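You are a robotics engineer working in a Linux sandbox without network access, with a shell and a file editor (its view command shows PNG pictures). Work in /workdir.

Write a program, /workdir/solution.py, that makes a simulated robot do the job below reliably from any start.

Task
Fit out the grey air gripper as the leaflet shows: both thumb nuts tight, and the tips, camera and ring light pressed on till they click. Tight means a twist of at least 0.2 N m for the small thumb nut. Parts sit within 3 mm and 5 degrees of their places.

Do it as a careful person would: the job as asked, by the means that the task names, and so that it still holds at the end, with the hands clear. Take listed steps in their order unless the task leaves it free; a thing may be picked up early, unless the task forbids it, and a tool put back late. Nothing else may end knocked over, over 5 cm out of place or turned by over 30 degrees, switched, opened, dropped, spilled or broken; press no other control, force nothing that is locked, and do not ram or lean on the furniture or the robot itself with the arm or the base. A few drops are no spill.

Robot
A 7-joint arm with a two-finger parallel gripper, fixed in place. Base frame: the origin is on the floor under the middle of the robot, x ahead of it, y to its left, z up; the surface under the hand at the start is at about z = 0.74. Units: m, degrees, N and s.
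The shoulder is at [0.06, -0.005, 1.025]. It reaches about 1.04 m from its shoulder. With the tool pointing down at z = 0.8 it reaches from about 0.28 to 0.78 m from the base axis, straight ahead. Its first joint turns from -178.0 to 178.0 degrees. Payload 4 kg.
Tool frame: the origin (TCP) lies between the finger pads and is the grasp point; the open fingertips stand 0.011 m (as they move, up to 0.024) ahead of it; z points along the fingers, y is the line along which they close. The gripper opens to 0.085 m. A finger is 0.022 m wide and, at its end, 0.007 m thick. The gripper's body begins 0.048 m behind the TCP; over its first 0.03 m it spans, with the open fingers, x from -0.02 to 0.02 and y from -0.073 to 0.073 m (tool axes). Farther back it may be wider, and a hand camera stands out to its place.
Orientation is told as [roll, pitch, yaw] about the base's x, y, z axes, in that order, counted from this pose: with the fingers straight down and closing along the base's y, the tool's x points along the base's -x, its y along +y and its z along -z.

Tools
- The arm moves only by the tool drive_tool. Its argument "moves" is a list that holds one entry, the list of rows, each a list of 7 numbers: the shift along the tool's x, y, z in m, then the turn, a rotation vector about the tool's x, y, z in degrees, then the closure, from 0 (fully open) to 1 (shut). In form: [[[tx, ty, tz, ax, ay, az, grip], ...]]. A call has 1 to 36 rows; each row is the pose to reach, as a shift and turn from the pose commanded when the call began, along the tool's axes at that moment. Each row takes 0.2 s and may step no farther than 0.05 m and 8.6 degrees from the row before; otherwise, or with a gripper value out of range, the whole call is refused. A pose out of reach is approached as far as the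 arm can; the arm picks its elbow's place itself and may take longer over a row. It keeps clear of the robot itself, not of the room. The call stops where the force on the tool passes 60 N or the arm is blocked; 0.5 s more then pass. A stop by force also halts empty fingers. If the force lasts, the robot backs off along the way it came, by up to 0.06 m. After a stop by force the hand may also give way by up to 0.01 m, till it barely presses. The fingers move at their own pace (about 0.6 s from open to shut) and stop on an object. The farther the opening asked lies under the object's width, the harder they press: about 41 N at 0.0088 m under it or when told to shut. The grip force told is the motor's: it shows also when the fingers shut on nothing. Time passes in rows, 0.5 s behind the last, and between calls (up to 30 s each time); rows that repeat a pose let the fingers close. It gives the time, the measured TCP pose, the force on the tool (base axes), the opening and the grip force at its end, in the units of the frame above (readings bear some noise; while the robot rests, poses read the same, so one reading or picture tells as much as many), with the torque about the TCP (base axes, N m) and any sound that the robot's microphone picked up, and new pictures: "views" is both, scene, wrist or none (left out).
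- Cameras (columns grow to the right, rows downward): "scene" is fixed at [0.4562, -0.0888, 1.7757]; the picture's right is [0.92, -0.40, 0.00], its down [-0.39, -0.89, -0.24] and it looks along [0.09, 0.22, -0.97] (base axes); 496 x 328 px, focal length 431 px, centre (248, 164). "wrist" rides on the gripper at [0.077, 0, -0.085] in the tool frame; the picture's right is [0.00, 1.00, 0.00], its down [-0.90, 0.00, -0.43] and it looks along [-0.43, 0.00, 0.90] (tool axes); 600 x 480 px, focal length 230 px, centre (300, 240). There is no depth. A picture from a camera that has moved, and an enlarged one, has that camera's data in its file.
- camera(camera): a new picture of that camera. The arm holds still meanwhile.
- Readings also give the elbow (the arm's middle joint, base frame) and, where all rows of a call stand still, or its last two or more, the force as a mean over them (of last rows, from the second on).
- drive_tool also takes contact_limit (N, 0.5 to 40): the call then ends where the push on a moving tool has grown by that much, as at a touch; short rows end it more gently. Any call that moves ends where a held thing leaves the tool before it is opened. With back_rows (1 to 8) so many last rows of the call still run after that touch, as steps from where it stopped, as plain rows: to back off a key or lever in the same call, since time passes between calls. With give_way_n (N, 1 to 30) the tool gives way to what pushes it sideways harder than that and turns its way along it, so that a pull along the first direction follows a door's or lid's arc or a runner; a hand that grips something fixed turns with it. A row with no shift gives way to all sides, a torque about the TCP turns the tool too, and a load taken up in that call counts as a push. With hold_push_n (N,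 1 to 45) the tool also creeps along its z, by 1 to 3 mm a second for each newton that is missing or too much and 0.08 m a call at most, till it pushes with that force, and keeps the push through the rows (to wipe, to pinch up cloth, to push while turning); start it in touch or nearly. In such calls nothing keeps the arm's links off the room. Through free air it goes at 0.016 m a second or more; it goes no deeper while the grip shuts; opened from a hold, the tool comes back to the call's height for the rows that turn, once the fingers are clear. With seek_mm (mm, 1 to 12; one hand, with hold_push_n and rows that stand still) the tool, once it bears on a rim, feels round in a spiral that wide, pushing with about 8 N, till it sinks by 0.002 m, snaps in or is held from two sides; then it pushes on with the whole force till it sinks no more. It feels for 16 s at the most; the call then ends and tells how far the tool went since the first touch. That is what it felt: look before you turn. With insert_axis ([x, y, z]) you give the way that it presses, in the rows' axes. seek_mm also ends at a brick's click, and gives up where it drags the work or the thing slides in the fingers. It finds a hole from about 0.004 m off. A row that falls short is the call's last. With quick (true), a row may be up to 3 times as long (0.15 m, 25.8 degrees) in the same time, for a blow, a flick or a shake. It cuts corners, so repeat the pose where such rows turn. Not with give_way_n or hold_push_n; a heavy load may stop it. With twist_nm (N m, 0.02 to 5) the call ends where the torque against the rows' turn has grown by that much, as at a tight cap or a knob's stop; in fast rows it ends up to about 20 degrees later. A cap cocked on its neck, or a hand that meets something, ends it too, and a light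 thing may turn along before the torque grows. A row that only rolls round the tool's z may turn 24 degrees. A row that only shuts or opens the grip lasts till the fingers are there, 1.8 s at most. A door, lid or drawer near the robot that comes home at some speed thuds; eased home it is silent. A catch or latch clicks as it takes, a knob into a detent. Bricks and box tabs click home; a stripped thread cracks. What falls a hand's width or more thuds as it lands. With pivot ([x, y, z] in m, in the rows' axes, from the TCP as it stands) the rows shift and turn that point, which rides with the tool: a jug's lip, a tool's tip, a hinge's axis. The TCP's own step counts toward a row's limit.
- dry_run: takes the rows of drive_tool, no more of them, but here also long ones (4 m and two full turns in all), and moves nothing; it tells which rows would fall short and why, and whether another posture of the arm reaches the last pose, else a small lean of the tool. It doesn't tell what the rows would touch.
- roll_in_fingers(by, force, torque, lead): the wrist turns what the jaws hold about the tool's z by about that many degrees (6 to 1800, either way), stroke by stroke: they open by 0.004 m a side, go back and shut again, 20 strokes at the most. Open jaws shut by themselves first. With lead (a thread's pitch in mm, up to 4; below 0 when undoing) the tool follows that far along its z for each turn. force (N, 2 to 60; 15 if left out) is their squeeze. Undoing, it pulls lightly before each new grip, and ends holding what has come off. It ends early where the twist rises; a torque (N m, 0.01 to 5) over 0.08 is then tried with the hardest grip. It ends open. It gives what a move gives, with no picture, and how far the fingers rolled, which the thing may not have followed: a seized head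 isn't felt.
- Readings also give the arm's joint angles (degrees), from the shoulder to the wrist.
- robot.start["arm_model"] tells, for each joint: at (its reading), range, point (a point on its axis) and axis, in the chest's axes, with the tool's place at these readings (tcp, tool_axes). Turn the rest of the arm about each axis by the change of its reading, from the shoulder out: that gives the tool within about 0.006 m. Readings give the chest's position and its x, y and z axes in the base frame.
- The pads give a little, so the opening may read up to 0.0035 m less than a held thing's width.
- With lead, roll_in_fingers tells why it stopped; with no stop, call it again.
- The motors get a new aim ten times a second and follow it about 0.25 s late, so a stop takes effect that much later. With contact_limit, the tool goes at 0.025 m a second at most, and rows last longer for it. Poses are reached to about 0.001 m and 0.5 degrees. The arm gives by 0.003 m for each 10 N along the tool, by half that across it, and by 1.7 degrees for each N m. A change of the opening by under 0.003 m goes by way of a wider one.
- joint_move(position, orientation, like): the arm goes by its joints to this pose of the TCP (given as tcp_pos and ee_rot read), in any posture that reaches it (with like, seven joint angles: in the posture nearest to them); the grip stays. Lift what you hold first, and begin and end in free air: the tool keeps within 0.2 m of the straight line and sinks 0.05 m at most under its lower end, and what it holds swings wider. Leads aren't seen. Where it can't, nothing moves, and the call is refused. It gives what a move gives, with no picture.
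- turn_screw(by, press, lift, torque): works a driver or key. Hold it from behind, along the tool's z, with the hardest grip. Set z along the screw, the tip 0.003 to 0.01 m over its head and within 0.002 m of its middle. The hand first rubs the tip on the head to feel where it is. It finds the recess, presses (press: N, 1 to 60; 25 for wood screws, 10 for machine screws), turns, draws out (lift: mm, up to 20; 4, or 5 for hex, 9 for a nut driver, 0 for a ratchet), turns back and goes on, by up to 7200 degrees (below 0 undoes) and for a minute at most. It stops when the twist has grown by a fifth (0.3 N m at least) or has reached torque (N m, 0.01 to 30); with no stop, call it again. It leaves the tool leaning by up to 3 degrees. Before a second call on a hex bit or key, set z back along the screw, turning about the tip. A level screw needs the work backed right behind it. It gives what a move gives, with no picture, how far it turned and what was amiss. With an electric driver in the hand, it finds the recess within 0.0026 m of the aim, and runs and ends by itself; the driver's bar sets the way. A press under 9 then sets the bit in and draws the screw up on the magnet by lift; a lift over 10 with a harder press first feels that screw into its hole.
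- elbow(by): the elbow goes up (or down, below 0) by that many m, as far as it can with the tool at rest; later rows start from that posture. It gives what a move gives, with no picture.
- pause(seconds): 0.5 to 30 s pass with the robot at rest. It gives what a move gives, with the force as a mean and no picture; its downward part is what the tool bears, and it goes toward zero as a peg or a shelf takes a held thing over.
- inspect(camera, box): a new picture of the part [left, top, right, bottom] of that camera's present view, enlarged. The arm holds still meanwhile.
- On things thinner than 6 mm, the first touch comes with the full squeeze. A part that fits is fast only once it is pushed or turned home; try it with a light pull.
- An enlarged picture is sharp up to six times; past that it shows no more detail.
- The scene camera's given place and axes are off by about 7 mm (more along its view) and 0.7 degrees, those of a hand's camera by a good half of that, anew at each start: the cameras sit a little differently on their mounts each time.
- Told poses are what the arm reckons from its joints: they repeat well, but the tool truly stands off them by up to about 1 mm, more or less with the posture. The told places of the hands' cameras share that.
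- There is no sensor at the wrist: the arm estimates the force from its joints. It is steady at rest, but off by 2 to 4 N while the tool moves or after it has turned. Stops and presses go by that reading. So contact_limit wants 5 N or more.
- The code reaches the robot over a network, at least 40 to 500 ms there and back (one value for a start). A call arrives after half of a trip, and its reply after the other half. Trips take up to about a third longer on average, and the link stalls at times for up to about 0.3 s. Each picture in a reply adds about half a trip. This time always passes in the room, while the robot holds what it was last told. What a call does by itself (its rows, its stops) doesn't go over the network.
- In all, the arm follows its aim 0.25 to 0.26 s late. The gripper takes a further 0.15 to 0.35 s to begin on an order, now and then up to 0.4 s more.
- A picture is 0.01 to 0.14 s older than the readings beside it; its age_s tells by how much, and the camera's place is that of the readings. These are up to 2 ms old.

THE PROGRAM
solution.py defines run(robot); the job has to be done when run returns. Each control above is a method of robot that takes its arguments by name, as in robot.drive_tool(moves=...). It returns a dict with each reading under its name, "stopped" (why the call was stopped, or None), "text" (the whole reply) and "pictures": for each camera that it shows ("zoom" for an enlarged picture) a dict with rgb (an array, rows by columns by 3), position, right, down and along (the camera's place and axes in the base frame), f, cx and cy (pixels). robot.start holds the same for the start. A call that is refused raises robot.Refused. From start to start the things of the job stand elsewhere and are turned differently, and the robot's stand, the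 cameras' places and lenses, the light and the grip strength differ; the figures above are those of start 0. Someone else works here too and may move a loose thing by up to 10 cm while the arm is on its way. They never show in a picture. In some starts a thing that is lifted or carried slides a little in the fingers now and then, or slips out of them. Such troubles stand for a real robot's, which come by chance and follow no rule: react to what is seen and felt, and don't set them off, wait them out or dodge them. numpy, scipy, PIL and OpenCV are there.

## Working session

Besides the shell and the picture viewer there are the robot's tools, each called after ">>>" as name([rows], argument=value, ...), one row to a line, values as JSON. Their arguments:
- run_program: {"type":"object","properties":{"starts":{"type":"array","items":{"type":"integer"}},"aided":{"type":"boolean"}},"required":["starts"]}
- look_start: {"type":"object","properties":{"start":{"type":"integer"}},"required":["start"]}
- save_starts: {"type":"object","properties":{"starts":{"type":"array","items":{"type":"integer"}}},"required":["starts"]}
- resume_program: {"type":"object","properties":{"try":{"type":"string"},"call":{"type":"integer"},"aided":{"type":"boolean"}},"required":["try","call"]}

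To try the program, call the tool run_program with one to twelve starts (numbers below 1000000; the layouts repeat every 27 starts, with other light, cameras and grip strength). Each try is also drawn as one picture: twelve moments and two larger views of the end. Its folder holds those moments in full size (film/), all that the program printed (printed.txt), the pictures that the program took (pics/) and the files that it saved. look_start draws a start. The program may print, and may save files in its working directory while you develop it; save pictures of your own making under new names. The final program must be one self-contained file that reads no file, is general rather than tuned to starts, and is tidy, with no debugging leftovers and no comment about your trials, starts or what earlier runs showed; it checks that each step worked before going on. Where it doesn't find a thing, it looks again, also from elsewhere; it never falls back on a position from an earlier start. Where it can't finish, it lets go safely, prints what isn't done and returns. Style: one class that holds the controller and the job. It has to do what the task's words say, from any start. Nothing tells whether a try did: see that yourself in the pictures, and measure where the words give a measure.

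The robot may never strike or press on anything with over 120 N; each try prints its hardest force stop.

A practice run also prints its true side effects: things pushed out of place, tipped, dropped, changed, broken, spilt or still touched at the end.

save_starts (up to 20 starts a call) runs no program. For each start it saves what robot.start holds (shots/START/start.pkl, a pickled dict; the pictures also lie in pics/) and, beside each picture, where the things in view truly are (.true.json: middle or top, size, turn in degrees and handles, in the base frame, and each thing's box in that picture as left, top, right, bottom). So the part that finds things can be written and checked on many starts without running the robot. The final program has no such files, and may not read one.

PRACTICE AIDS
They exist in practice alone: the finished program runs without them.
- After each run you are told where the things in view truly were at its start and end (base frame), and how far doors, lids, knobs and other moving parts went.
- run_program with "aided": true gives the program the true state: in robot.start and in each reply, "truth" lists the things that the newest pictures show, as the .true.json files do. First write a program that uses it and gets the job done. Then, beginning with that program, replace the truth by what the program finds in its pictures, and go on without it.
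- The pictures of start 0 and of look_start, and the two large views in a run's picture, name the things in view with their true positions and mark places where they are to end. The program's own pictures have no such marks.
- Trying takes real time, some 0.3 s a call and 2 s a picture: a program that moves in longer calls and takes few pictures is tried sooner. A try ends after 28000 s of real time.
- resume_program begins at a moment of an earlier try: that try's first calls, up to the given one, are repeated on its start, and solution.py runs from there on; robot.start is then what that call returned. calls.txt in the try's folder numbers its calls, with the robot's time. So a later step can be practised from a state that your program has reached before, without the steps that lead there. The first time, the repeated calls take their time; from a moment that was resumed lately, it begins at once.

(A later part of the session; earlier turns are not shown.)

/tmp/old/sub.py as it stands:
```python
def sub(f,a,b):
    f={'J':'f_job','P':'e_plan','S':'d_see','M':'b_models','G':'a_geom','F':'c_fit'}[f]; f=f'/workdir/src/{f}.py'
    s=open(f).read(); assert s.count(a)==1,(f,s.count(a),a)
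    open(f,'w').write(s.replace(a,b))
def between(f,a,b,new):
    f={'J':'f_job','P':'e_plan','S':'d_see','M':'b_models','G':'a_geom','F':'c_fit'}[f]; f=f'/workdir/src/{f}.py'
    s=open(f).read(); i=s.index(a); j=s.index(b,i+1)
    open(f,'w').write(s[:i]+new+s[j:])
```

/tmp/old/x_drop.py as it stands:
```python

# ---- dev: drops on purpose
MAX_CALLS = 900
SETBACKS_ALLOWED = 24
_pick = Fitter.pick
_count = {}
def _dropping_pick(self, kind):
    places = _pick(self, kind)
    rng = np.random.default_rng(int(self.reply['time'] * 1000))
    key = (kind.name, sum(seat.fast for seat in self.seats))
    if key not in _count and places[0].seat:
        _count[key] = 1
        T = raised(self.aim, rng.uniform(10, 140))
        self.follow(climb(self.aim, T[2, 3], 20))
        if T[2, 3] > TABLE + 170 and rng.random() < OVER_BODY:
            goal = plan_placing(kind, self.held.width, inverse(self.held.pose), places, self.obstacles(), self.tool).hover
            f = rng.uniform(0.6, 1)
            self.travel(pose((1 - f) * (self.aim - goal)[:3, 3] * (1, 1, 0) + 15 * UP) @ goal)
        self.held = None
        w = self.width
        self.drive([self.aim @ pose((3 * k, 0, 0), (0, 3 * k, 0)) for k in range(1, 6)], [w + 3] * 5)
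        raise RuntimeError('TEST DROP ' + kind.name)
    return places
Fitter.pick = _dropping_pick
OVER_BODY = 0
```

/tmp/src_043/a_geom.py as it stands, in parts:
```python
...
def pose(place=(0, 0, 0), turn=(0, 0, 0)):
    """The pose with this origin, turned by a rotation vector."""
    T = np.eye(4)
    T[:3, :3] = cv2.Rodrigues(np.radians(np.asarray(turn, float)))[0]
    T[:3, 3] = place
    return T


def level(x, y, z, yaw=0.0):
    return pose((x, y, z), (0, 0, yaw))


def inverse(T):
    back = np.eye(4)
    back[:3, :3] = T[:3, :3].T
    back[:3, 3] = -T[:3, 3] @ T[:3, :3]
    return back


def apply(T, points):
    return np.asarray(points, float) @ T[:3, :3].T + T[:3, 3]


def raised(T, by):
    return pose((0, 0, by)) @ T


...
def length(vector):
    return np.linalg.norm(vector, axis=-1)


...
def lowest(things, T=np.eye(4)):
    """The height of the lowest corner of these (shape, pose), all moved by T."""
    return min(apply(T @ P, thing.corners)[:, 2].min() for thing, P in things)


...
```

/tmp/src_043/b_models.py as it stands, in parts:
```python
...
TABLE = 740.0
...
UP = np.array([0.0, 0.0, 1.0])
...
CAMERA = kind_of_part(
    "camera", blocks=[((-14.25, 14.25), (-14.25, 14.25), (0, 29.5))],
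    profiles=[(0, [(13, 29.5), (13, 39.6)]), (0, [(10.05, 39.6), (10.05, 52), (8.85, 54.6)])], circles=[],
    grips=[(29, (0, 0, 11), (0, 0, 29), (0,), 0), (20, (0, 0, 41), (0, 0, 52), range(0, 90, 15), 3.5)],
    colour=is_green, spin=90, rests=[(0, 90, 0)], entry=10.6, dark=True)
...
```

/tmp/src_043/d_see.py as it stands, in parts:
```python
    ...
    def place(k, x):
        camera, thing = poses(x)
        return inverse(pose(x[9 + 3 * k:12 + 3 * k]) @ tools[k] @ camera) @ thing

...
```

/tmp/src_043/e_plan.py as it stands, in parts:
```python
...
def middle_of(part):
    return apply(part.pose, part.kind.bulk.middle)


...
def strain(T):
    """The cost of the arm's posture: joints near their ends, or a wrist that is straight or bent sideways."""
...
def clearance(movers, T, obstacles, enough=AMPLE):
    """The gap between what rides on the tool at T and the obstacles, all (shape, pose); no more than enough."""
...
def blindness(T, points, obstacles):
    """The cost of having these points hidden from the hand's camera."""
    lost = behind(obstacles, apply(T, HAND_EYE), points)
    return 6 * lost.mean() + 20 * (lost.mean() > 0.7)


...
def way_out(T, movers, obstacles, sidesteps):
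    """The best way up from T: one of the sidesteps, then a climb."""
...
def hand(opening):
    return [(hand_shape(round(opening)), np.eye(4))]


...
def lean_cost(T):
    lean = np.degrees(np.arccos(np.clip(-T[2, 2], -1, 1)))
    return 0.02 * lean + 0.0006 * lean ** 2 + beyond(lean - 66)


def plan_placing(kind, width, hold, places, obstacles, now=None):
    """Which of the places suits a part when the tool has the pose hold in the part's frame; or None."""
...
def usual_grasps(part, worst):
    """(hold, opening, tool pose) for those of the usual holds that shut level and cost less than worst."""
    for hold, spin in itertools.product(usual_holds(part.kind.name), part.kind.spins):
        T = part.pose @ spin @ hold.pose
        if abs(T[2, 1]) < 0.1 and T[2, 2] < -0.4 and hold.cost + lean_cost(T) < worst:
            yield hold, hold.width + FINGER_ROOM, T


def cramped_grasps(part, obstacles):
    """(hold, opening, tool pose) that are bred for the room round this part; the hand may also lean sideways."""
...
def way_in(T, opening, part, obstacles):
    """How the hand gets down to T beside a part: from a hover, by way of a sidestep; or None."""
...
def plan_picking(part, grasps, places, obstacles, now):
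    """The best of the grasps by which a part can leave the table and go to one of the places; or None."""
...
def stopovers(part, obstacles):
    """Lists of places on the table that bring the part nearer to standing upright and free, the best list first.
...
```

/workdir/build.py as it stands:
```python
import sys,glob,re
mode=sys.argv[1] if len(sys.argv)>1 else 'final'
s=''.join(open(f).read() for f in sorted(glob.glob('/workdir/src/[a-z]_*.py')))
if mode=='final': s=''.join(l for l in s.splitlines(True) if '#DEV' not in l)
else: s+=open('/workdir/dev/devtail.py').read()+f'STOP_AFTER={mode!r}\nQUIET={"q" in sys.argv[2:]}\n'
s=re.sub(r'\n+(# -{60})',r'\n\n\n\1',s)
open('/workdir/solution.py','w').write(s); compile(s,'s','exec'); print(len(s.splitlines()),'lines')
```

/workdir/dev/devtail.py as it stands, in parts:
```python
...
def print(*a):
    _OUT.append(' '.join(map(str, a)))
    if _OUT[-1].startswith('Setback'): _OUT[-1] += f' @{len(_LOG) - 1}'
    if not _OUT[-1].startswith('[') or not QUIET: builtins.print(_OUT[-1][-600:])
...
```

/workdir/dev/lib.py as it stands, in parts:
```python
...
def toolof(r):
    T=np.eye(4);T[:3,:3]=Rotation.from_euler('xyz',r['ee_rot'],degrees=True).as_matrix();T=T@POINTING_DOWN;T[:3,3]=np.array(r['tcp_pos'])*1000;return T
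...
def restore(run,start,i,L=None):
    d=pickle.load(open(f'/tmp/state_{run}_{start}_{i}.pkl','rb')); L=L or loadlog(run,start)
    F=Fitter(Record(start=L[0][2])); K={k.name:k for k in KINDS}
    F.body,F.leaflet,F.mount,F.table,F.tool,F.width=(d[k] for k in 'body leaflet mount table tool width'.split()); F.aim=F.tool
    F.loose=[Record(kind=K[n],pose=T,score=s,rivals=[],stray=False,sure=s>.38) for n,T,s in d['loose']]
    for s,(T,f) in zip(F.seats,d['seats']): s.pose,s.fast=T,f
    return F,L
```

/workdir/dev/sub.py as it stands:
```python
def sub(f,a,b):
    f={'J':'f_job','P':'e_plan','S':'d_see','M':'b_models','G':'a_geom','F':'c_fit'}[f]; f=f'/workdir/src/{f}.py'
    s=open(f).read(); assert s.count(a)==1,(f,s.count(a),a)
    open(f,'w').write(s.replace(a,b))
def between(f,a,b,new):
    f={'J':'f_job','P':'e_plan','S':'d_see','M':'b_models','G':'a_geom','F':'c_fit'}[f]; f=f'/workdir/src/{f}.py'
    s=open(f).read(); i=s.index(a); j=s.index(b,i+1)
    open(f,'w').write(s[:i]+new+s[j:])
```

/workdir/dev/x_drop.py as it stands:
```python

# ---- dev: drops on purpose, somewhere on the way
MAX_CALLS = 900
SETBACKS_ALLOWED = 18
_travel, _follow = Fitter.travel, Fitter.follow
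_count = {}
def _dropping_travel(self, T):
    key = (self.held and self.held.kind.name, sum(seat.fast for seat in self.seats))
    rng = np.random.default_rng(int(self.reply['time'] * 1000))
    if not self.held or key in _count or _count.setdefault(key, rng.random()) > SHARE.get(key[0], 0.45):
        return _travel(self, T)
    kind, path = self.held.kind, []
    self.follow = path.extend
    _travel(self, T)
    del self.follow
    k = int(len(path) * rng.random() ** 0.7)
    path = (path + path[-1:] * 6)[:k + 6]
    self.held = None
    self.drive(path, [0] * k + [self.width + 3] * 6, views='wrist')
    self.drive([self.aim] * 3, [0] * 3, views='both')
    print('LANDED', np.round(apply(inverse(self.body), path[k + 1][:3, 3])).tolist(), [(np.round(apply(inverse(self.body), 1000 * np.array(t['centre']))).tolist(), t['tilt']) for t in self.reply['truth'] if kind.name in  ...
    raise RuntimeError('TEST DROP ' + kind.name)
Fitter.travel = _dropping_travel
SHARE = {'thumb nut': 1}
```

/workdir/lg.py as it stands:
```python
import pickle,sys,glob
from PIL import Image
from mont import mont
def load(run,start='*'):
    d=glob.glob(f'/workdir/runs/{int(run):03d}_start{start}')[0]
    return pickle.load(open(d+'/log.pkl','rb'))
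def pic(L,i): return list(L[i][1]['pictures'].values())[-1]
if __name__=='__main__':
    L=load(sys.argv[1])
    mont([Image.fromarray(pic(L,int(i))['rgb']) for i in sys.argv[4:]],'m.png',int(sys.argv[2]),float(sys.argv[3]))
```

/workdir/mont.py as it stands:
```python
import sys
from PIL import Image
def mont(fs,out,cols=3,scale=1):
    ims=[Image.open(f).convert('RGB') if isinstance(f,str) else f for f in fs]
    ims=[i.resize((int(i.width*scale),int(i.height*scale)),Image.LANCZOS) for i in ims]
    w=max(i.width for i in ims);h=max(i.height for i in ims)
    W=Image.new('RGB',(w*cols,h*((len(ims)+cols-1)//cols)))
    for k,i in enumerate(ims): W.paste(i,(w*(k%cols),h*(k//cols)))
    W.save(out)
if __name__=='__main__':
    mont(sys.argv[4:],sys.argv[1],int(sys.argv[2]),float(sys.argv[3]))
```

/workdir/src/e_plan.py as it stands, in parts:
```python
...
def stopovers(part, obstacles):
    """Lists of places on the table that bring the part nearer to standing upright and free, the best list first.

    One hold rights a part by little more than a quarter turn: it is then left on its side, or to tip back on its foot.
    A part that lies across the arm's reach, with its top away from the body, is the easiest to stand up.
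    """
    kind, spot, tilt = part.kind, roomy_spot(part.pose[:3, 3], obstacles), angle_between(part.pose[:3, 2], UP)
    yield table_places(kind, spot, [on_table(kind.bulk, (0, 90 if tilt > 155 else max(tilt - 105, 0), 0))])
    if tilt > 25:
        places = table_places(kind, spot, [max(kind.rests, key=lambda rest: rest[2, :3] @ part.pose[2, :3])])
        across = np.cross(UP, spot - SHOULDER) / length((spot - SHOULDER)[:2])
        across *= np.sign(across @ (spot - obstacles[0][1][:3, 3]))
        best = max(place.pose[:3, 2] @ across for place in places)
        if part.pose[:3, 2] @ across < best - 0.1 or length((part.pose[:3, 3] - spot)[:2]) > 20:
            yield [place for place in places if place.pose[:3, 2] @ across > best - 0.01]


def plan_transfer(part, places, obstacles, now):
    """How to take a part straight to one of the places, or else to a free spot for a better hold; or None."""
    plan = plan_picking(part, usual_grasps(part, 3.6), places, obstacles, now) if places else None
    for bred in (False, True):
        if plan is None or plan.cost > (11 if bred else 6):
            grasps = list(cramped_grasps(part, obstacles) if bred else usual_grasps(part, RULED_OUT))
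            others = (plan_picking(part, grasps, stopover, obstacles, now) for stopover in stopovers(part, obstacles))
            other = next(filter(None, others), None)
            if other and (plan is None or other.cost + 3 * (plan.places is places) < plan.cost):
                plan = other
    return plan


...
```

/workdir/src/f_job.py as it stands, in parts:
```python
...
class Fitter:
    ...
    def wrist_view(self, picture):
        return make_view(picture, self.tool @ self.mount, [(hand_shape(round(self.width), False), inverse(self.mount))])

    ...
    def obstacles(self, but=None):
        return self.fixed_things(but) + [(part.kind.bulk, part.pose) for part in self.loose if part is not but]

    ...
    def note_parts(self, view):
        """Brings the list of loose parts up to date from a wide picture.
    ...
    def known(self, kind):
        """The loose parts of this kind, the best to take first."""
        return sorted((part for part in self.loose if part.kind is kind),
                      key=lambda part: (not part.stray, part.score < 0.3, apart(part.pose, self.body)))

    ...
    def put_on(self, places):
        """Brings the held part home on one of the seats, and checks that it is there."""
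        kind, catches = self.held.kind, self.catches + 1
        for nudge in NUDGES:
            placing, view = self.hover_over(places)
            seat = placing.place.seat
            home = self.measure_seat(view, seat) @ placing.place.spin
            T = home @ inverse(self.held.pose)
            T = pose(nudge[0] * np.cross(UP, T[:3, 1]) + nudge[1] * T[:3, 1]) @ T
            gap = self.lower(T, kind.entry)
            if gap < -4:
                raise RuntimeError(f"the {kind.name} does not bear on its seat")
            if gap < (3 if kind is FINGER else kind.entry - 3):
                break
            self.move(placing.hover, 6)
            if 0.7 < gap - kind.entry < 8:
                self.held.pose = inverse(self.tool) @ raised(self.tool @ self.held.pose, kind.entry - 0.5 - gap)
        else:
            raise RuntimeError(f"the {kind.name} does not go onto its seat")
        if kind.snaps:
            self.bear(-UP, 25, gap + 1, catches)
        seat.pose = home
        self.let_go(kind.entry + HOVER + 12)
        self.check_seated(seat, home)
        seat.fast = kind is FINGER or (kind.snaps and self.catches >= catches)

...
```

```bash
cd /workdir/dev && export OMP_NUM_THREADS=1 OPENBLAS_NUM_THREADS=1 && cat > t8.py <<'E'
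from lib import *
F,L=restore(43,220,206)
F.tool=F.aim=toolof(L[204][2]); F.width=85.2
F.note_parts(F.wrist_view(L[205][2]['pictures']['wrist']))
B=inverse(F.body)
for p in F.loose: print(p.kind.name,apply(B,middle_of(p)),(B@p.pose)[:3,2],p.score,p.sure)
part=F.known(CAMERA)[0]; obs=F.obstacles(part)
print('clear',clearance([(CAMERA.bulk,np.eye(4))],part.pose,obs))
best=[]
for hold,op,T in list(cramped_grasps(part,obs))+list(usual_grasps(part,100)):
    best.append((clearance(hand(op),T,obs),hold.width,round(hold.cost,1),round(strain(T)),round(lowest(hand(hold.width),T)-TABLE,1),(B@T)[:3,3],(B@T)[:3,2]))
for b in sorted([b for b in best if b[4]>1.4],key=first,reverse=True)[:8]: print(*b)
E
python t8.py
```

```text
ring light [72.05 68.94  6.  ] [0. 0. 1.] 0.5326888185589448 True
camera [ 32.8  -55.83  14.25] [-0.95  0.32  0.  ] 0.44902045294491666 True
clear 0.05429377366838217
5.404318617746412 29 4.3 3 5.7 [ 64.18 -66.33  25.01] [-0.86  0.29 -0.41]
5.134859429693611 29 4.2 2 5.3 [ 63.82 -66.3   25.47] [-0.85  0.29 -0.43]
5.123844174998529 29 4.7 2 4.7 [ 64.14 -66.54  25.2 ] [-0.84  0.29 -0.46]
5.001492660945909 29 4.1 3 5.8 [ 63.63 -66.17  25.59] [-0.86  0.29 -0.42]
4.922939435793852 29 4.4 2 4.9 [ 64.01 -66.38  25.  ] [-0.85  0.29 -0.44]
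4.82763310165151 29 3.9 2 5.7 [ 63.44 -66.08  25.79] [-0.86  0.29 -0.42]
4.774466904837371 29 4.2 3 4.8 [ 63.98 -66.29  24.51] [-0.86  0.29 -0.43]
4.730816873806887 29 4.5 3 5.0 [ 64.04 -66.47  24.93] [-0.84  0.29 -0.45]
```

```bash
cd /workdir/dev && export OMP_NUM_THREADS=1 OPENBLAS_NUM_THREADS=1 && cat >> t8.py <<'E'
G=sorted([g for g in cramped_grasps(part,obs) if lowest(hand(g[0].width),g[2])-TABLE>1.4],key=lambda g:-clearance(hand(g[1]),g[2],obs))
stops=list(stopovers(part,obs)); print([len(s) for s in stops])
for hold,op,T in G[:3]:
    print('placing',[ (q:=plan_placing(CAMERA,hold.width,hold.pose,s,obs)) and q.cost for s in stops])
    for pl in stops[-1]:
        Q=pl.pose@hold.pose; print('   ',(B@Q)[:3,3],(B@Q)[:3,2],lean_cost(Q),strain(Q),clearance(hand(40),Q,obs))
    c=way_in(T,op,part,obs); print('in',c and (c.cost,c.sidestep))
    if c: print('blind',blindness(c.hover, apply(part.pose, CAMERA.bulk.points[::4]), obs))
    sideways = [apply(level(0, 0, 3, yaw), (by, 0, 0)) for yaw in range(0, 360, 30) for by in (10, 25, 50)]
    l=way_out(T, hand(29) + [(CAMERA.bulk, inverse(hold.pose))], obs,[3 * UP, 25 * UP] + sideways); print('out',l and (l.cost,l.sidestep))
E
python t8.py | tail -n +12
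```

```text
[24, 2]
placing [None, None]
    [194.28 -79.    25.  ] [ 0.89 -0.19 -0.41] 3.9182895383254044 2.8452775735948923 -21.710937268239654
    [194.39 -78.52   3.5 ] [ 0.89 -0.2   0.41] 591.6466741337881 476.8054172280242 6.0
in (np.float64(0.9043493958001695), array([ -9.73, -28.37,   3.  ]))
blind 0.0
out (np.float64(0.7553806987208502), array([-12.5 , -21.65,   3.  ]))
placing [None, None]
    [194.55 -79.39  25.43] [ 0.89 -0.17 -0.43] 3.8082523531481254 3.208819658631045 -18.13817714892462
    [194.8  -78.27   3.07] [ 0.88 -0.22  0.43] 603.0121687656434 538.8391842962969 6.0
in (np.float64(0.9038305695216667), array([-10.17, -28.2 ,   3.  ]))
blind 0.0
out (np.float64(0.7553806987208502), array([-12.5 , -21.65,   3.  ]))
placing [None, None]
    [194.21 -79.21  25.17] [ 0.87 -0.17 -0.46] 3.5979938391793915 3.013159711136878 -18.965702343189236
    [194.41 -78.29   3.33] [ 0.86 -0.21  0.46] 625.179967086492 634.4592797699421 6.0
in (np.float64(0.9041193968631667), array([-10.18, -28.21,   3.  ]))
blind 0.0
out (np.float64(0.7553806987208502), array([-12.5 , -21.65,   3.  ]))
```

```bash
cd /workdir/dev && export OMP_NUM_THREADS=1 OPENBLAS_NUM_THREADS=1 && python - <<'E'
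from sub import *
sub('P','''        best = max(place.pose[:3, 2] @ across for place in places)
        if part.pose[:3, 2] @ across < best - 0.1 or length((part.pose[:3, 3] - spot)[:2]) > 20:
            yield [place for place in places if place.pose[:3, 2] @ across > best - 0.01]
''','''        best = max(place.pose[:3, 2] @ across for place in places)
        now = part.pose[:3, 2] @ across if length((part.pose[:3, 3] - spot)[:2]) < 20 else -np.inf
        for least in (max(best - 0.01, now + 0.1), now + 0.1):
            yield [place for place in places if place.pose[:3, 2] @ across > least]
''')
sub('P','''            others = (plan_picking(part, grasps, stopover, obstacles, now) for stopover in stopovers(part, obstacles))
            other = next(filter(None, others), None)
''','''            others = (plan_picking(part, grasps, spots, obstacles, now) for spots in stopovers(part, obstacles) if spots)
            other = next(filter(None, others), None)
''')
sub('J','''        kind, catches = self.held.kind, self.catches + 1
''','''        kind, catches, sag = self.held.kind, self.catches + 1, 0.0
''')
sub('J','''            if 0.7 < gap - kind.entry < 8:
                self.held.pose = inverse(self.tool) @ raised(self.tool @ self.held.pose, kind.entry - 0.5 - gap)
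''','''            early = max(gap - kind.entry + 0.5, -sag)
            if 1.2 < early < 8.5 or early < -0.6:
                sag += early
                self.held.pose = inverse(self.tool) @ raised(self.tool @ self.held.pose, -early)
''')
sub('J','''        """Brings the held part home on one of the seats, and checks that it is there."""''','''        """Brings the held part home on one of the seats, and checks that it is there.

        A part that meets the seat's rim early has sagged in the fingers by that much.
        """''')
E
awk 'length>120 && !/#DEV/' ../src/*.py; python t8.py | grep placing; mkdir -p /tmp/oldstates; mv /tmp/state_2* /tmp/state_3* /tmp/state_41* /tmp/state_42* /tmp/oldstates/; python state.py /tmp/src_043 43 220 205; rm /tmp/state_43_220_206.pkl; cd ..; python build.py full q; python dev/mkresume.py; sed -n 200,207p runs/043_start220/calls.txt | cut -c1-150
```

```text
            others = (plan_picking(part, grasps, spots, obstacles, now) for spots in stopovers(part, obstacles) if spots)
placing [None, None, np.float64(5.4336542427296)]
placing [None, None, np.float64(5.261029068360255)]
placing [None, None, np.float64(5.088838208491346)]
Setback: the finger slipped
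Setback: the camera slipped
1968 lines
200 505.5 s drive_tool
201 507.1 s drive_tool
202 509.4 s drive_tool
203 510.6 s drive_tool
204 512.1 s drive_tool
205 512.2 s camera
206 543.0 s drive_tool
207 543.7 s drive_tool
```

```bash
cd /workdir/dev && python - <<'E'
from sub import *
sub('P','''            others = (plan_picking(part, grasps, spots, obstacles, now) for spots in stopovers(part, obstacles) if spots)
''','''            others = (plan_picking(part, grasps, stopover, obstacles, now)
                      for stopover in stopovers(part, obstacles) if stopover)
''')
E
cd ..; python build.py full q; python dev/mkresume.py
```

```text
1969 lines
```

>>> resume_program(try="043_start220", call=204, aided=true)

```text
start 220: the program ran to its end; ended at 650 s after 62 calls; force stops 0; side effects: none; picture: runs/044_start220/film.png
truly, at the start (base frame, m): gripper finger middle [0.53, 0.374, 0.773], turned 120.0 degrees; gripper finger middle [0.501, 0.148, 0.773], turned 161.0 degrees; small thumb nut middle [0.704, 0.195, 0.747], turned -110.0 degrees; rubber tip middle [0.747, 0.415, 0.753], turned 81.0 degrees; small thumb nut middle [0.597, -0.199, 0.747], turned 10.0 degrees; rubber tip middle [0.443, 0.066, 0.753], turned 53.0 degrees; small camera middle [0.527, 0.039, 0.767], turned -155.0 degrees; ring light middle [0.67, 0.027, 0.746], turned 122.0 degrees
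truly, at the end (base frame, m): gripper finger middle [0.6, 0.052, 0.868], turned -91.0 degrees; gripper finger middle [0.6, 0.148, 0.868], turned 89.0 degrees; small thumb nut middle [0.6, 0.166, 0.85], turned -137.0 degrees; rubber tip middle [0.6, 0.122, 0.903], turned 80.0 degrees; small thumb nut middle [0.6, 0.034, 0.85], turned 17.0 degrees; rubber tip middle [0.6, 0.078, 0.903], turned 56.0 degrees; small camera middle [0.538, 0.1, 0.823], turned -90.0 degrees; ring light middle [0.67, 0.027, 0.746], turned 122.0 degrees; leaflet middle [0.853, 0.053, 0.873], turned -85.0 degrees
The air gripper is fitted out.
```

```bash
cd /workdir; python build.py full q && cat dev/x_drop.py >> solution.py && rm -rf /tmp/src_045 && cp -r src /tmp/src_045; df -h /workdir | tail -1
```

```text
1969 lines
/dev/vda        252G   12G   70G  15% /
```

>>> run_program(starts=[234,235,236,237,238,239,240,241,242,243,244,245], aided=true)

```text
start 234: the program ran to its end; ended at 1292 s after 568 calls; force stops 0; side effects: none; picture: runs/045_start234/film.png
truly, at the start (base frame, m): gripper finger middle [0.535, -0.009, 0.773], turned 124.0 degrees; gripper finger middle [0.459, -0.303, 0.773], turned -59.0 degrees; small thumb nut middle [0.653, 0.114, 0.747], turned 73.0 degrees; rubber tip middle [0.607, 0.007, 0.753], turned -81.0 degrees; small thumb nut middle [0.638, -0.327, 0.747], turned -39.0 degrees; rubber tip middle [0.613, -0.383, 0.753], turned 86.0 degrees; small camera middle [0.721, 0.127, 0.767], turned 18.0 degrees; ring light middle [0.417, -0.172, 0.746], turned -167.0 degrees
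truly, at the end (base frame, m): gripper finger middle [0.6, -0.052, 0.868], turned 90.0 degrees; gripper finger middle [0.6, -0.148, 0.868], turned -90.0 degrees; small thumb nut middle [0.6, -0.034, 0.85], turned 51.0 degrees; rubber tip middle [0.6, -0.077, 0.903], turned 72.0 degrees; small thumb nut middle [0.6, -0.166, 0.85], turned -60.0 degrees; rubber tip middle [0.6, -0.122, 0.904], turned 86.0 degrees; small camera middle [0.553, -0.1, 0.822], turned -88.0 degrees; ring light middle [0.417, -0.172, 0.746], turned -167.0 degrees; leaflet middle [0.899, -0.192, 0.873], turned -84.0 degrees
LANDED [-211.0, -90.0, 108.0] [([-229.0, -102.0, 33.0], 0), ([203.0, -141.0, 33.0], 0)]
Setback: TEST DROP finger @28
LANDED [-66.0, -0.0, 162.0] [([-513.0, -123.0, 13.0], 90), ([227.0, 38.0, 7.0], 0)]
Setback: TEST DROP thumb nut @79
LANDED [-515.0, -122.0, 118.0] [([-511.0, -123.0, 13.0], 90), ([66.0, 0.0, 110.0], 0)]
Setback: TEST DROP thumb nut @180
LANDED [-133.0, 32.0, 116.0] [([-283.0, -55.0, 13.0], 180), ([283.0, 13.0, 13.0], 0)]
Setback: TEST DROP rubber tip @287
Setback: the rubber tip has swivelled in the fingers @323
Setback: the rubber tip has swivelled in the fingers @345
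Setback: the rubber tip has swivelled in the fingers @367
Setback: the rubber tip has swivelled in the fingers @400
LANDED [0.0, -68.0, 124.0] [([-1.0, -47.0, 83.0], 55)]
Setback: TEST DROP camera @478
Setback: the hand can't get at the camera @541
Setback: the arm fell short of a pose @545
Setback: the arm fell short of a pose @550
Setback: the arm fell short of a pose @555
Setback: the arm fell short of a pose @560
Setback: the arm fell short of a pose @565
Not done: camera, ring light

start 235: the program ran to its end; ended at 787 s after 335 calls; force stops 0; side effects: none; picture: runs/045_start235/film.png
truly, at the start (base frame, m): gripper finger middle [0.637, 0.314, 0.773], turned 125.0 degrees; gripper finger middle [0.559, 0.095, 0.773], turned 19.0 degrees; small thumb nut middle [0.56, 0.246, 0.747], turned -180.0 degrees; rubber tip middle [0.412, 0.237, 0.753], turned 138.0 degrees; small thumb nut middle [0.644, -0.05, 0.747], turned 161.0 degrees; rubber tip middle [0.62, -0.008, 0.753], turned -75.0 degrees; small camera middle [0.641, 0.229, 0.767], turned 157.0 degrees; ring light middle [0.533, -0.086, 0.746], turned 99.0 degrees
truly, at the end (base frame, m): gripper finger middle [0.65, 0.052, 0.868], turned -90.0 degrees; gripper finger middle [0.65, 0.148, 0.868], turned 91.0 degrees; small thumb nut middle [0.65, 0.166, 0.85], turned 61.0 degrees; rubber tip middle [0.65, 0.122, 0.903], turned -130.0 degrees; small thumb nut middle [0.65, 0.034, 0.85], turned 161.0 degrees; rubber tip middle [0.65, 0.078, 0.903], turned -75.0 degrees; small camera middle [0.588, 0.1, 0.823], turned -179.0 degrees; ring light middle [0.588, 0.1, 0.842], turned 99.0 degrees; leaflet middle [0.882, 0.149, 0.873], turned -83.0 degrees
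LANDED [151.0, -6.0, 119.0] [([-146.0, -90.0, 7.0], 0), ([149.0, -5.0, 7.0], 0)]
Setback: TEST DROP thumb nut @63
LANDED [-82.0, -18.0, 162.0] [([-116.0, -43.0, 7.0], 180), ([66.0, -0.0, 110.0], 0)]
Setback: TEST DROP thumb nut @153
The air gripper is fitted out.

start 236: the program ran to its end; ended at 2261 s after 757 calls; force stops 0; side effects: none; picture: runs/045_start236/film.png
truly, at the start (base frame, m): gripper finger middle [0.674, -0.04, 0.773], turned 30.0 degrees; gripper finger middle [0.73, 0.158, 0.773], turned 44.0 degrees; small thumb nut middle [0.578, -0.116, 0.747], turned -116.0 degrees; rubber tip middle [0.532, 0.188, 0.753], turned 142.0 degrees; small thumb nut middle [0.382, 0.082, 0.747], turned -96.0 degrees; small camera middle [0.609, 0.159, 0.767], turned 159.0 degrees; ring light middle [0.416, -0.289, 0.746], turned 132.0 degrees
truly, at the end (base frame, m): gripper finger middle [0.6, 0.048, 0.868], turned 90.0 degrees; gripper finger middle [0.6, -0.047, 0.868], turned -89.0 degrees; small thumb nut middle [0.61, -0.07, 0.753], turned 14.0 degrees; small thumb nut middle [0.6, 0.066, 0.85], turned -120.0 degrees; small camera middle [0.609, 0.159, 0.767], turned 159.0 degrees; ring light middle [0.416, -0.289, 0.746], turned 132.0 degrees
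LANDED [93.0, -10.0, 162.0] [([70.0, 10.0, 13.0], 90), ([-81.0, -218.0, 7.0], 0)]
Setback: TEST DROP thumb nut @62
Setback: the hand can't get at the thumb nut @332
Setback: the hand can't get at the thumb nut @486
Setback: the hand can't get at the thumb nut @561
Setback: the hand can't get at the thumb nut @599
Setback: the hand can't get at the thumb nut @635
Setback: the hand can't get at the thumb nut @717
Setback: the hand can't get at the thumb nut @754
Not done: thumb nut, rubber tip, rubber tip, camera, ring light

start 237: the program ran to its end; ended at 1147 s after 498 calls; force stops 0; side effects: none; picture: runs/045_start237/film.png
truly, at the start (base frame, m): gripper finger middle [0.613, 0.427, 0.773], turned -156.0 degrees; gripper finger middle [0.616, 0.069, 0.773], turned 95.0 degrees; small thumb nut middle [0.557, 0.054, 0.747], turned -95.0 degrees; rubber tip middle [0.462, 0.338, 0.753], turned 99.0 degrees; small thumb nut middle [0.369, -0.014, 0.747], turned -139.0 degrees; rubber tip middle [0.544, 0.196, 0.753], turned 35.0 degrees; small camera middle [0.686, 0.496, 0.767], turned -144.0 degrees; ring light middle [0.7, -0.158, 0.746], turned 45.0 degrees
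truly, at the end (base frame, m): gripper finger middle [0.65, 0.103, 0.868], turned -90.0 degrees; gripper finger middle [0.65, 0.198, 0.868], turned 90.0 degrees; small thumb nut middle [0.65, 0.084, 0.85], turned -98.0 degrees; rubber tip middle [0.65, 0.129, 0.903], turned -169.0 degrees; small thumb nut middle [0.65, 0.216, 0.85], turned 162.0 degrees; rubber tip middle [0.65, 0.172, 0.903], turned 33.0 degrees; small camera middle [0.588, 0.15, 0.823], turned -180.0 degrees; ring light middle [0.588, 0.15, 0.842], turned 131.0 degrees; leaflet middle [0.855, 0.179, 0.873], turned -78.0 degrees
LANDED [-153.0, 87.0, 135.0] [([-167.0, -5.0, 9.0], 92), ([-48.0, 0.0, 128.0], 0)]
Setback: TEST DROP finger @45
Setback: the finger slipped @63
LANDED [81.0, -47.0, 144.0] [([89.0, -65.0, 7.0], 0), ([165.0, -280.0, 7.0], 0)]
Setback: TEST DROP thumb nut @193
Setback: the thumb nut slipped @248
LANDED [185.0, -261.0, 108.0] [([66.0, 0.0, 110.0], 0), ([185.0, -257.0, 7.0], 180)]
Setback: TEST DROP thumb nut @269
LANDED [21.0, 0.0, 208.0] [([23.0, 0.0, 171.0], 7), ([-22.0, 0.0, 163.0], 1)]
Setback: TEST DROP rubber tip @392
LANDED [102.0, -72.0, 127.0] [([98.0, -54.0, 6.0], 0)]
Setback: TEST DROP ring light @465
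The air gripper is fitted out.

start 238: the program ran to its end; ended at 952 s after 373 calls; force stops 0; side effects: none; picture: runs/045_start238/film.png
truly, at the start (base frame, m): gripper finger middle [0.46, -0.031, 0.773], turned -25.0 degrees; gripper finger middle [0.591, -0.161, 0.773], turned -36.0 degrees; small thumb nut middle [0.714, -0.06, 0.747], turned 137.0 degrees; rubber tip middle [0.443, 0.226, 0.753], turned 80.0 degrees; small thumb nut middle [0.663, -0.227, 0.747], turned 80.0 degrees; rubber tip middle [0.424, -0.11, 0.753], turned 43.0 degrees; small camera middle [0.626, 0.115, 0.767], turned -147.0 degrees; ring light middle [0.654, -0.447, 0.746], turned -59.0 degrees; leaflet middle [0.866, 0.016, 0.873], turned -94.0 degrees
truly, at the end (base frame, m): gripper finger middle [0.65, -0.001, 0.868], turned 90.0 degrees; gripper finger middle [0.65, -0.097, 0.868], turned -90.0 degrees; small thumb nut middle [0.65, 0.016, 0.85], turned 41.0 degrees; rubber tip middle [0.65, -0.027, 0.903], turned 73.0 degrees; small thumb nut middle [0.65, -0.116, 0.85], turned 45.0 degrees; rubber tip middle [0.65, -0.072, 0.903], turned 44.0 degrees; small camera middle [0.588, -0.05, 0.823], turned 0.0 degrees; ring light middle [0.588, -0.05, 0.842], turned -53.0 degrees; leaflet middle [0.866, 0.016, 0.873], turned -94.0 degrees
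LANDED [-68.0, 4.0, 192.0] [([-90.0, 34.0, 7.0], 0), ([177.0, 14.0, 7.0], 0)]
Setback: TEST DROP thumb nut @62
LANDED [121.0, 7.0, 137.0] [([-66.0, 0.0, 110.0], 0), ([145.0, 7.0, 7.0], 0)]
Setback: TEST DROP thumb nut @159
LANDED [51.0, -170.0, 111.0] [([-275.0, -207.0, 13.0], 0), ([55.0, -183.0, 13.0], 0)]
Setback: TEST DROP rubber tip @217
LANDED [-200.0, -145.0, 111.0] [([-227.0, -163.0, 13.0], 0), ([22.0, 0.0, 163.0], 1)]
Setback: TEST DROP rubber tip @254
LANDED [-168.0, -28.0, 123.0] [([-197.0, -43.0, 14.0], 90)]
Setback: TEST DROP camera @291
LANDED [294.0, -59.0, 108.0] [([314.0, -48.0, 6.0], 0)]
Setback: TEST DROP ring light @343
The air gripper is fitted out.

start 239: the program ran to its end; ended at 1296 s after 498 calls; force stops 0; side effects: none; picture: runs/045_start239/film.png
truly, at the start (base frame, m): gripper finger middle [0.477, 0.199, 0.773], turned 97.0 degrees; gripper finger middle [0.556, -0.061, 0.773], turned -49.0 degrees; small thumb nut middle [0.428, -0.091, 0.747], turned 124.0 degrees; rubber tip middle [0.478, 0.096, 0.753], turned 126.0 degrees; small thumb nut middle [0.566, -0.242, 0.747], turned 90.0 degrees; rubber tip middle [0.669, -0.261, 0.753], turned 174.0 degrees; small camera middle [0.492, -0.032, 0.767], turned 170.0 degrees; ring light middle [0.674, -0.005, 0.746], turned -20.0 degrees
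truly, at the end (base frame, m): gripper finger middle [0.6, 0.048, 0.868], turned 91.0 degrees; gripper finger middle [0.6, -0.048, 0.868], turned -90.0 degrees; small thumb nut middle [0.6, -0.066, 0.85], turned 112.0 degrees; rubber tip middle [0.601, 0.022, 0.903], turned -119.0 degrees; small thumb nut middle [0.6, 0.066, 0.85], turned 107.0 degrees; rubber tip middle [0.6, -0.022, 0.903], turned 27.0 degrees; small camera middle [0.538, 0.0, 0.823], turned -180.0 degrees; ring light middle [0.538, 0.0, 0.842], turned -18.0 degrees; leaflet middle [0.86, 0.077, 0.873], turned -95.0 degrees
LANDED [41.0, -53.0, 184.0] [([-199.0, -123.0, 33.0], 0), ([180.0, -239.0, 9.0], 92)]
Setback: TEST DROP finger @29
LANDED [182.0, -203.0, 115.0] [([-47.0, -1.0, 128.0], 0), ([203.0, -226.0, 9.0], 92)]
Setback: TEST DROP finger @66
LANDED [70.0, -29.0, 161.0] [([72.0, -56.0, 7.0], 0), ([243.0, -36.0, 7.0], 0)]
Setback: TEST DROP thumb nut @123
LANDED [236.0, -66.0, 110.0] [([67.0, -1.0, 110.0], 0), ([244.0, -34.0, 7.0], 0)]
Setback: TEST DROP thumb nut @184
Setback: the thumb nut slipped @200
LANDED [-22.0, 1.0, 209.0] [([-206.0, -45.0, 7.0], 89), ([263.0, 66.0, 13.0], 0)]
Setback: TEST DROP rubber tip @279
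Setback: the rubber tip slipped @313
Setback: the rubber tip slipped @330
LANDED [-295.0, -79.0, 116.0] [([-321.0, -79.0, 7.0], 89), ([23.0, -1.0, 163.0], 1)]
Setback: TEST DROP rubber tip @385
The air gripper is fitted out.

start 240: the program ran to its end; ended at 1147 s after 518 calls; force stops 0; side effects: none; picture: runs/045_start240/film.png
truly, at the start (base frame, m): gripper finger middle [0.266, -0.515, 0.773], turned 127.0 degrees; gripper finger middle [0.114, -0.515, 0.773], turned -155.0 degrees; small thumb nut middle [0.382, -0.523, 0.747], turned -24.0 degrees; small thumb nut middle [0.263, -0.615, 0.747], turned 54.0 degrees; rubber tip middle [0.047, -0.573, 0.753], turned -9.0 degrees; small camera middle [0.388, -0.639, 0.767], turned -100.0 degrees; ring light middle [-0.036, -0.659, 0.746], turned 66.0 degrees
truly, at the end (base frame, m): gripper finger middle [0.198, -0.65, 0.868], turned -1.0 degrees; gripper finger middle [0.102, -0.65, 0.868], turned -180.0 degrees; small thumb nut middle [0.216, -0.65, 0.85], turned -73.0 degrees; rubber tip middle [0.128, -0.65, 0.903], turned -90.0 degrees; small thumb nut middle [0.084, -0.65, 0.85], turned 5.0 degrees; rubber tip middle [0.171, -0.65, 0.903], turned -11.0 degrees; small camera middle [0.15, -0.588, 0.823], turned -90.0 degrees; ring light middle [0.15, -0.588, 0.842], turned 136.0 degrees; leaflet middle [0.252, -0.878, 0.873], turned 168.0 degrees
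LANDED [-77.0, -9.0, 164.0] [([-232.0, -127.0, 7.0], 0), ([-316.0, 125.0, 13.0], 90)]
Setback: TEST DROP thumb nut @101
LANDED [-297.0, -29.0, 116.0] [([-66.0, -0.0, 110.0], 0), ([-215.0, 139.0, 7.0], 0)]
Setback: TEST DROP thumb nut @200
Setback: the fingers missed the rubber tip @288
LANDED [25.0, -81.0, 167.0] [([119.0, -239.0, 13.0], 0), ([28.0, -93.0, 13.0], 0)]
Setback: TEST DROP rubber tip @326
LANDED [95.0, -179.0, 111.0] [([113.0, -220.0, 13.0], 0), ([-21.0, 0.0, 163.0], 2)]
Setback: TEST DROP rubber tip @367
LANDED [-84.0, -97.0, 123.0] [([-97.0, -93.0, 27.0], 0)]
Setback: TEST DROP camera @404
LANDED [0.0, -61.0, 153.0] [([28.0, -82.0, 6.0], 180)]
Setback: TEST DROP ring light @438
The air gripper is fitted out.

start 241: the program ran to its end; ended at 1039 s after 433 calls; force stops 0; side effects: none; picture: runs/045_start241/film.png
truly, at the start (base frame, m): gripper finger middle [0.677, 0.346, 0.773], turned -55.0 degrees; gripper finger middle [0.48, -0.287, 0.773], turned -139.0 degrees; small thumb nut middle [0.521, -0.035, 0.747], turned 72.0 degrees; rubber tip middle [0.657, 0.191, 0.753], turned -85.0 degrees; small thumb nut middle [0.632, -0.269, 0.747], turned -100.0 degrees; rubber tip middle [0.717, -0.388, 0.753], turned 100.0 degrees; small camera middle [0.59, 0.065, 0.767], turned 5.0 degrees; ring light middle [0.779, -0.336, 0.746], turned -126.0 degrees
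truly, at the end (base frame, m): gripper finger middle [0.65, -0.097, 0.868], turned -89.0 degrees; gripper finger middle [0.65, -0.001, 0.868], turned 90.0 degrees; small thumb nut middle [0.65, 0.016, 0.85], turned 54.0 degrees; rubber tip middle [0.65, -0.027, 0.903], turned -83.0 degrees; small thumb nut middle [0.65, -0.116, 0.85], turned -110.0 degrees; rubber tip middle [0.65, -0.071, 0.903], turned 120.0 degrees; small camera middle [0.588, -0.05, 0.823], turned -180.0 degrees; ring light middle [0.588, -0.05, 0.842], turned -114.0 degrees
LANDED [171.0, -113.0, 130.0] [([-396.0, 28.0, 33.0], 0), ([168.0, -27.0, 9.0], 92)]
Setback: TEST DROP finger @28
Setback: the finger has swivelled in the fingers @121
LANDED [-66.0, -0.0, 161.0] [([-66.0, 0.0, 116.0], 0), ([219.0, -18.0, 7.0], 0)]
Setback: TEST DROP thumb nut @160
LANDED [189.0, -15.0, 109.0] [([-66.0, 0.0, 110.0], 0), ([148.0, -11.0, 7.0], 0)]
Setback: TEST DROP thumb nut @221
LANDED [241.0, 43.0, 111.0] [([-23.0, 0.0, 163.0], 0), ([265.0, 51.0, 13.0], 0)]
Setback: TEST DROP rubber tip @298
Setback: the fingers missed the rubber tip @314
LANDED [-0.0, -67.0, 124.0] [([-4.0, -61.0, 89.0], 15)]
Setback: TEST DROP camera @351
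Setback: the ring light slipped @404
The air gripper is fitted out.

start 242: the program ran to its end; ended at 1213 s after 438 calls; force stops 0; side effects: none; picture: runs/045_start242/film.png
truly, at the start (base frame, m): gripper finger middle [0.424, 0.234, 0.773], turned -102.0 degrees; gripper finger middle [0.64, -0.139, 0.773], turned 32.0 degrees; small thumb nut middle [0.667, -0.059, 0.747], turned 21.0 degrees; rubber tip middle [0.454, -0.077, 0.753], turned 15.0 degrees; small thumb nut middle [0.715, 0.029, 0.747], turned 134.0 degrees; rubber tip middle [0.633, -0.213, 0.753], turned 11.0 degrees; small camera middle [0.635, 0.116, 0.767], turned 35.0 degrees; ring light middle [0.509, -0.046, 0.746], turned -54.0 degrees
truly, at the end (base frame, m): gripper finger middle [0.6, -0.048, 0.868], turned -90.0 degrees; gripper finger middle [0.6, 0.048, 0.868], turned 90.0 degrees; small thumb nut middle [0.6, -0.066, 0.85], turned -132.0 degrees; rubber tip middle [0.6, -0.023, 0.904], turned 16.0 degrees; small thumb nut middle [0.6, 0.066, 0.85], turned 124.0 degrees; rubber tip middle [0.6, 0.022, 0.903], turned -25.0 degrees; small camera middle [0.538, 0.0, 0.823], turned -90.0 degrees; ring light middle [0.538, 0.0, 0.842], turned -68.0 degrees; leaflet middle [0.859, 0.079, 0.873], turned -92.0 degrees
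LANDED [-72.0, 24.0, 185.0] [([-74.0, 129.0, 7.0], 180), ([-29.0, 114.0, 7.0], 0)]
Setback: TEST DROP thumb nut @62
LANDED [-240.0, -1.0, 108.0] [([-233.0, 12.0, 7.0], 180), ([-66.0, -1.0, 110.0], 0)]
Setback: TEST DROP thumb nut @121
LANDED [-19.0, 15.0, 209.0] [([23.0, -1.0, 164.0], 1), ([-90.0, 34.0, 7.0], 89)]
Setback: TEST DROP rubber tip @225
LANDED [-202.0, -34.0, 97.0] [([-203.0, -47.0, 27.0], 0)]
Setback: TEST DROP camera @247
LANDED [-26.0, -98.0, 121.0] [([-393.0, 31.0, 14.0], 90)]
Setback: TEST DROP camera @321
Setback: the camera slipped @364
LANDED [53.0, -95.0, 114.0] [([48.0, -90.0, 6.0], 0)]
Setback: TEST DROP ring light @404
The air gripper is fitted out.

start 243: the program ran to its end; ended at 854 s after 420 calls; force stops 0; side effects: none; picture: runs/045_start243/film.png
truly, at the start (base frame, m): gripper finger middle [0.683, 0.259, 0.773], turned -82.0 degrees; gripper finger middle [0.566, 0.021, 0.773], turned 177.0 degrees; small thumb nut middle [0.564, 0.263, 0.747], turned -162.0 degrees; small thumb nut middle [0.54, 0.188, 0.747], turned -49.0 degrees; rubber tip middle [0.619, -0.194, 0.753], turned 126.0 degrees; small camera middle [0.447, 0.341, 0.767], turned 51.0 degrees; ring light middle [0.679, -0.21, 0.746], turned 17.0 degrees
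truly, at the end (base frame, m): gripper finger middle [0.65, 0.002, 0.868], turned -91.0 degrees; gripper finger middle [0.65, 0.098, 0.868], turned 90.0 degrees; small thumb nut middle [0.65, 0.116, 0.85], turned 179.0 degrees; rubber tip middle [0.651, 0.028, 0.903], turned -1.0 degrees; small thumb nut middle [0.65, -0.016, 0.85], turned 26.0 degrees; rubber tip middle [0.65, 0.072, 0.903], turned 100.0 degrees; small camera middle [0.588, 0.05, 0.823], turned 90.0 degrees; ring light middle [0.588, 0.05, 0.842], turned -6.0 degrees; leaflet middle [0.936, 0.077, 0.873], turned -76.0 degrees
LANDED [-94.0, -44.0, 145.0] [([-213.0, -85.0, 7.0], 0), ([-255.0, 118.0, 7.0], 180)]
Setback: TEST DROP thumb nut @79
LANDED [-234.0, 50.0, 114.0] [([-66.0, 1.0, 110.0], 0), ([-193.0, 115.0, 7.0], 180)]
Setback: TEST DROP thumb nut @168
LANDED [-20.0, -26.0, 208.0] [([22.0, 2.0, 163.0], 0), ([88.0, -60.0, 7.0], 89)]
Setback: TEST DROP rubber tip @305
LANDED [146.0, -64.0, 107.0] [([172.0, -56.0, 6.0], 0)]
Setback: TEST DROP ring light @379
The air gripper is fitted out.

start 244: the program ran to its end; ended at 986 s after 433 calls; force stops 0; side effects: ag nut1 on the floor; picture: runs/045_start244/film.png
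truly, at the start (base frame, m): gripper finger middle [0.431, 0.318, 0.773], turned -54.0 degrees; gripper finger middle [0.429, 0.071, 0.773], turned 169.0 degrees; small thumb nut middle [0.768, 0.326, 0.747], turned 119.0 degrees; rubber tip middle [0.492, 0.131, 0.753], turned 46.0 degrees; small thumb nut middle [0.519, 0.207, 0.747], turned 151.0 degrees; rubber tip middle [0.457, -0.073, 0.753], turned 42.0 degrees; small camera middle [0.581, 0.472, 0.767], turned -59.0 degrees; ring light middle [0.62, -0.006, 0.746], turned 12.0 degrees
truly, at the end (base frame, m): gripper finger middle [0.6, 0.052, 0.868], turned -90.0 degrees; gripper finger middle [0.6, 0.149, 0.868], turned 90.0 degrees; small thumb nut middle [0.6, 0.166, 0.85], turned 83.0 degrees; rubber tip middle [0.492, 0.131, 0.753], turned 46.0 degrees; small thumb nut middle [0.036, 0.489, 0.007], turned 13.0 degrees; rubber tip middle [0.457, -0.073, 0.753], turned 42.0 degrees; small camera middle [0.581, 0.472, 0.767], turned -59.0 degrees; ring light middle [0.62, -0.006, 0.746], turned 12.0 degrees
LANDED [-86.0, -40.0, 153.0] [([-225.0, 169.0, 7.0], 0), ([-391.0, -563.0, -733.0], 180)]
Setback: TEST DROP thumb nut @62
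Setback: no thumb nut was found @207
Setback: no thumb nut was found @246
Setback: no thumb nut was found @282
Setback: no thumb nut was found @319
Setback: no thumb nut was found @355
Setback: no thumb nut was found @392
Setback: no thumb nut was found @430
Not done: thumb nut, rubber tip, rubber tip, camera, ring light

start 245: the program ran to its end; ended at 1098 s after 492 calls; force stops 0; side effects: ag nut0 on the floor; picture: runs/045_start245/film.png
truly, at the start (base frame, m): gripper finger middle [0.69, 0.369, 0.773], turned -33.0 degrees; gripper finger middle [0.595, -0.076, 0.773], turned -153.0 degrees; small thumb nut middle [0.729, -0.033, 0.747], turned 59.0 degrees; rubber tip middle [0.529, 0.235, 0.753], turned 132.0 degrees; small thumb nut middle [0.501, 0.122, 0.747], turned 85.0 degrees; rubber tip middle [0.546, 0.076, 0.753], turned -88.0 degrees; small camera middle [0.394, 0.166, 0.767], turned -142.0 degrees; ring light middle [0.585, -0.154, 0.746], turned -174.0 degrees
truly, at the end (base frame, m): gripper finger middle [0.65, 0.003, 0.868], turned -90.0 degrees; gripper finger middle [0.65, 0.098, 0.868], turned 90.0 degrees; small thumb nut middle [0.473, -0.804, 0.013], turned 76.0 degrees; rubber tip middle [0.529, 0.235, 0.753], turned 132.0 degrees; small thumb nut middle [0.65, 0.116, 0.85], turned 63.0 degrees; rubber tip middle [0.546, 0.076, 0.753], turned -88.0 degrees; small camera middle [0.394, 0.166, 0.767], turned -142.0 degrees; ring light middle [0.585, -0.154, 0.746], turned -174.0 degrees
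LANDED [107.0, -51.0, 159.0] [([-318.0, 40.0, 33.0], 0), ([157.0, 7.0, 9.0], 92)]
Setback: TEST DROP finger @28
Setback: the finger slipped @44
LANDED [66.0, 0.0, 162.0] [([562.0, -40.0, 13.0], 90)]
Setback: TEST DROP thumb nut @142
Setback: no thumb nut was found @268
Setback: no thumb nut was found @302
Setback: no thumb nut was found @340
Setback: no thumb nut was found @377
Setback: no thumb nut was found @413
Setback: no thumb nut was found @451
Setback: no thumb nut was found @489
Not done: thumb nut, rubber tip, rubber tip, camera, ring light
```

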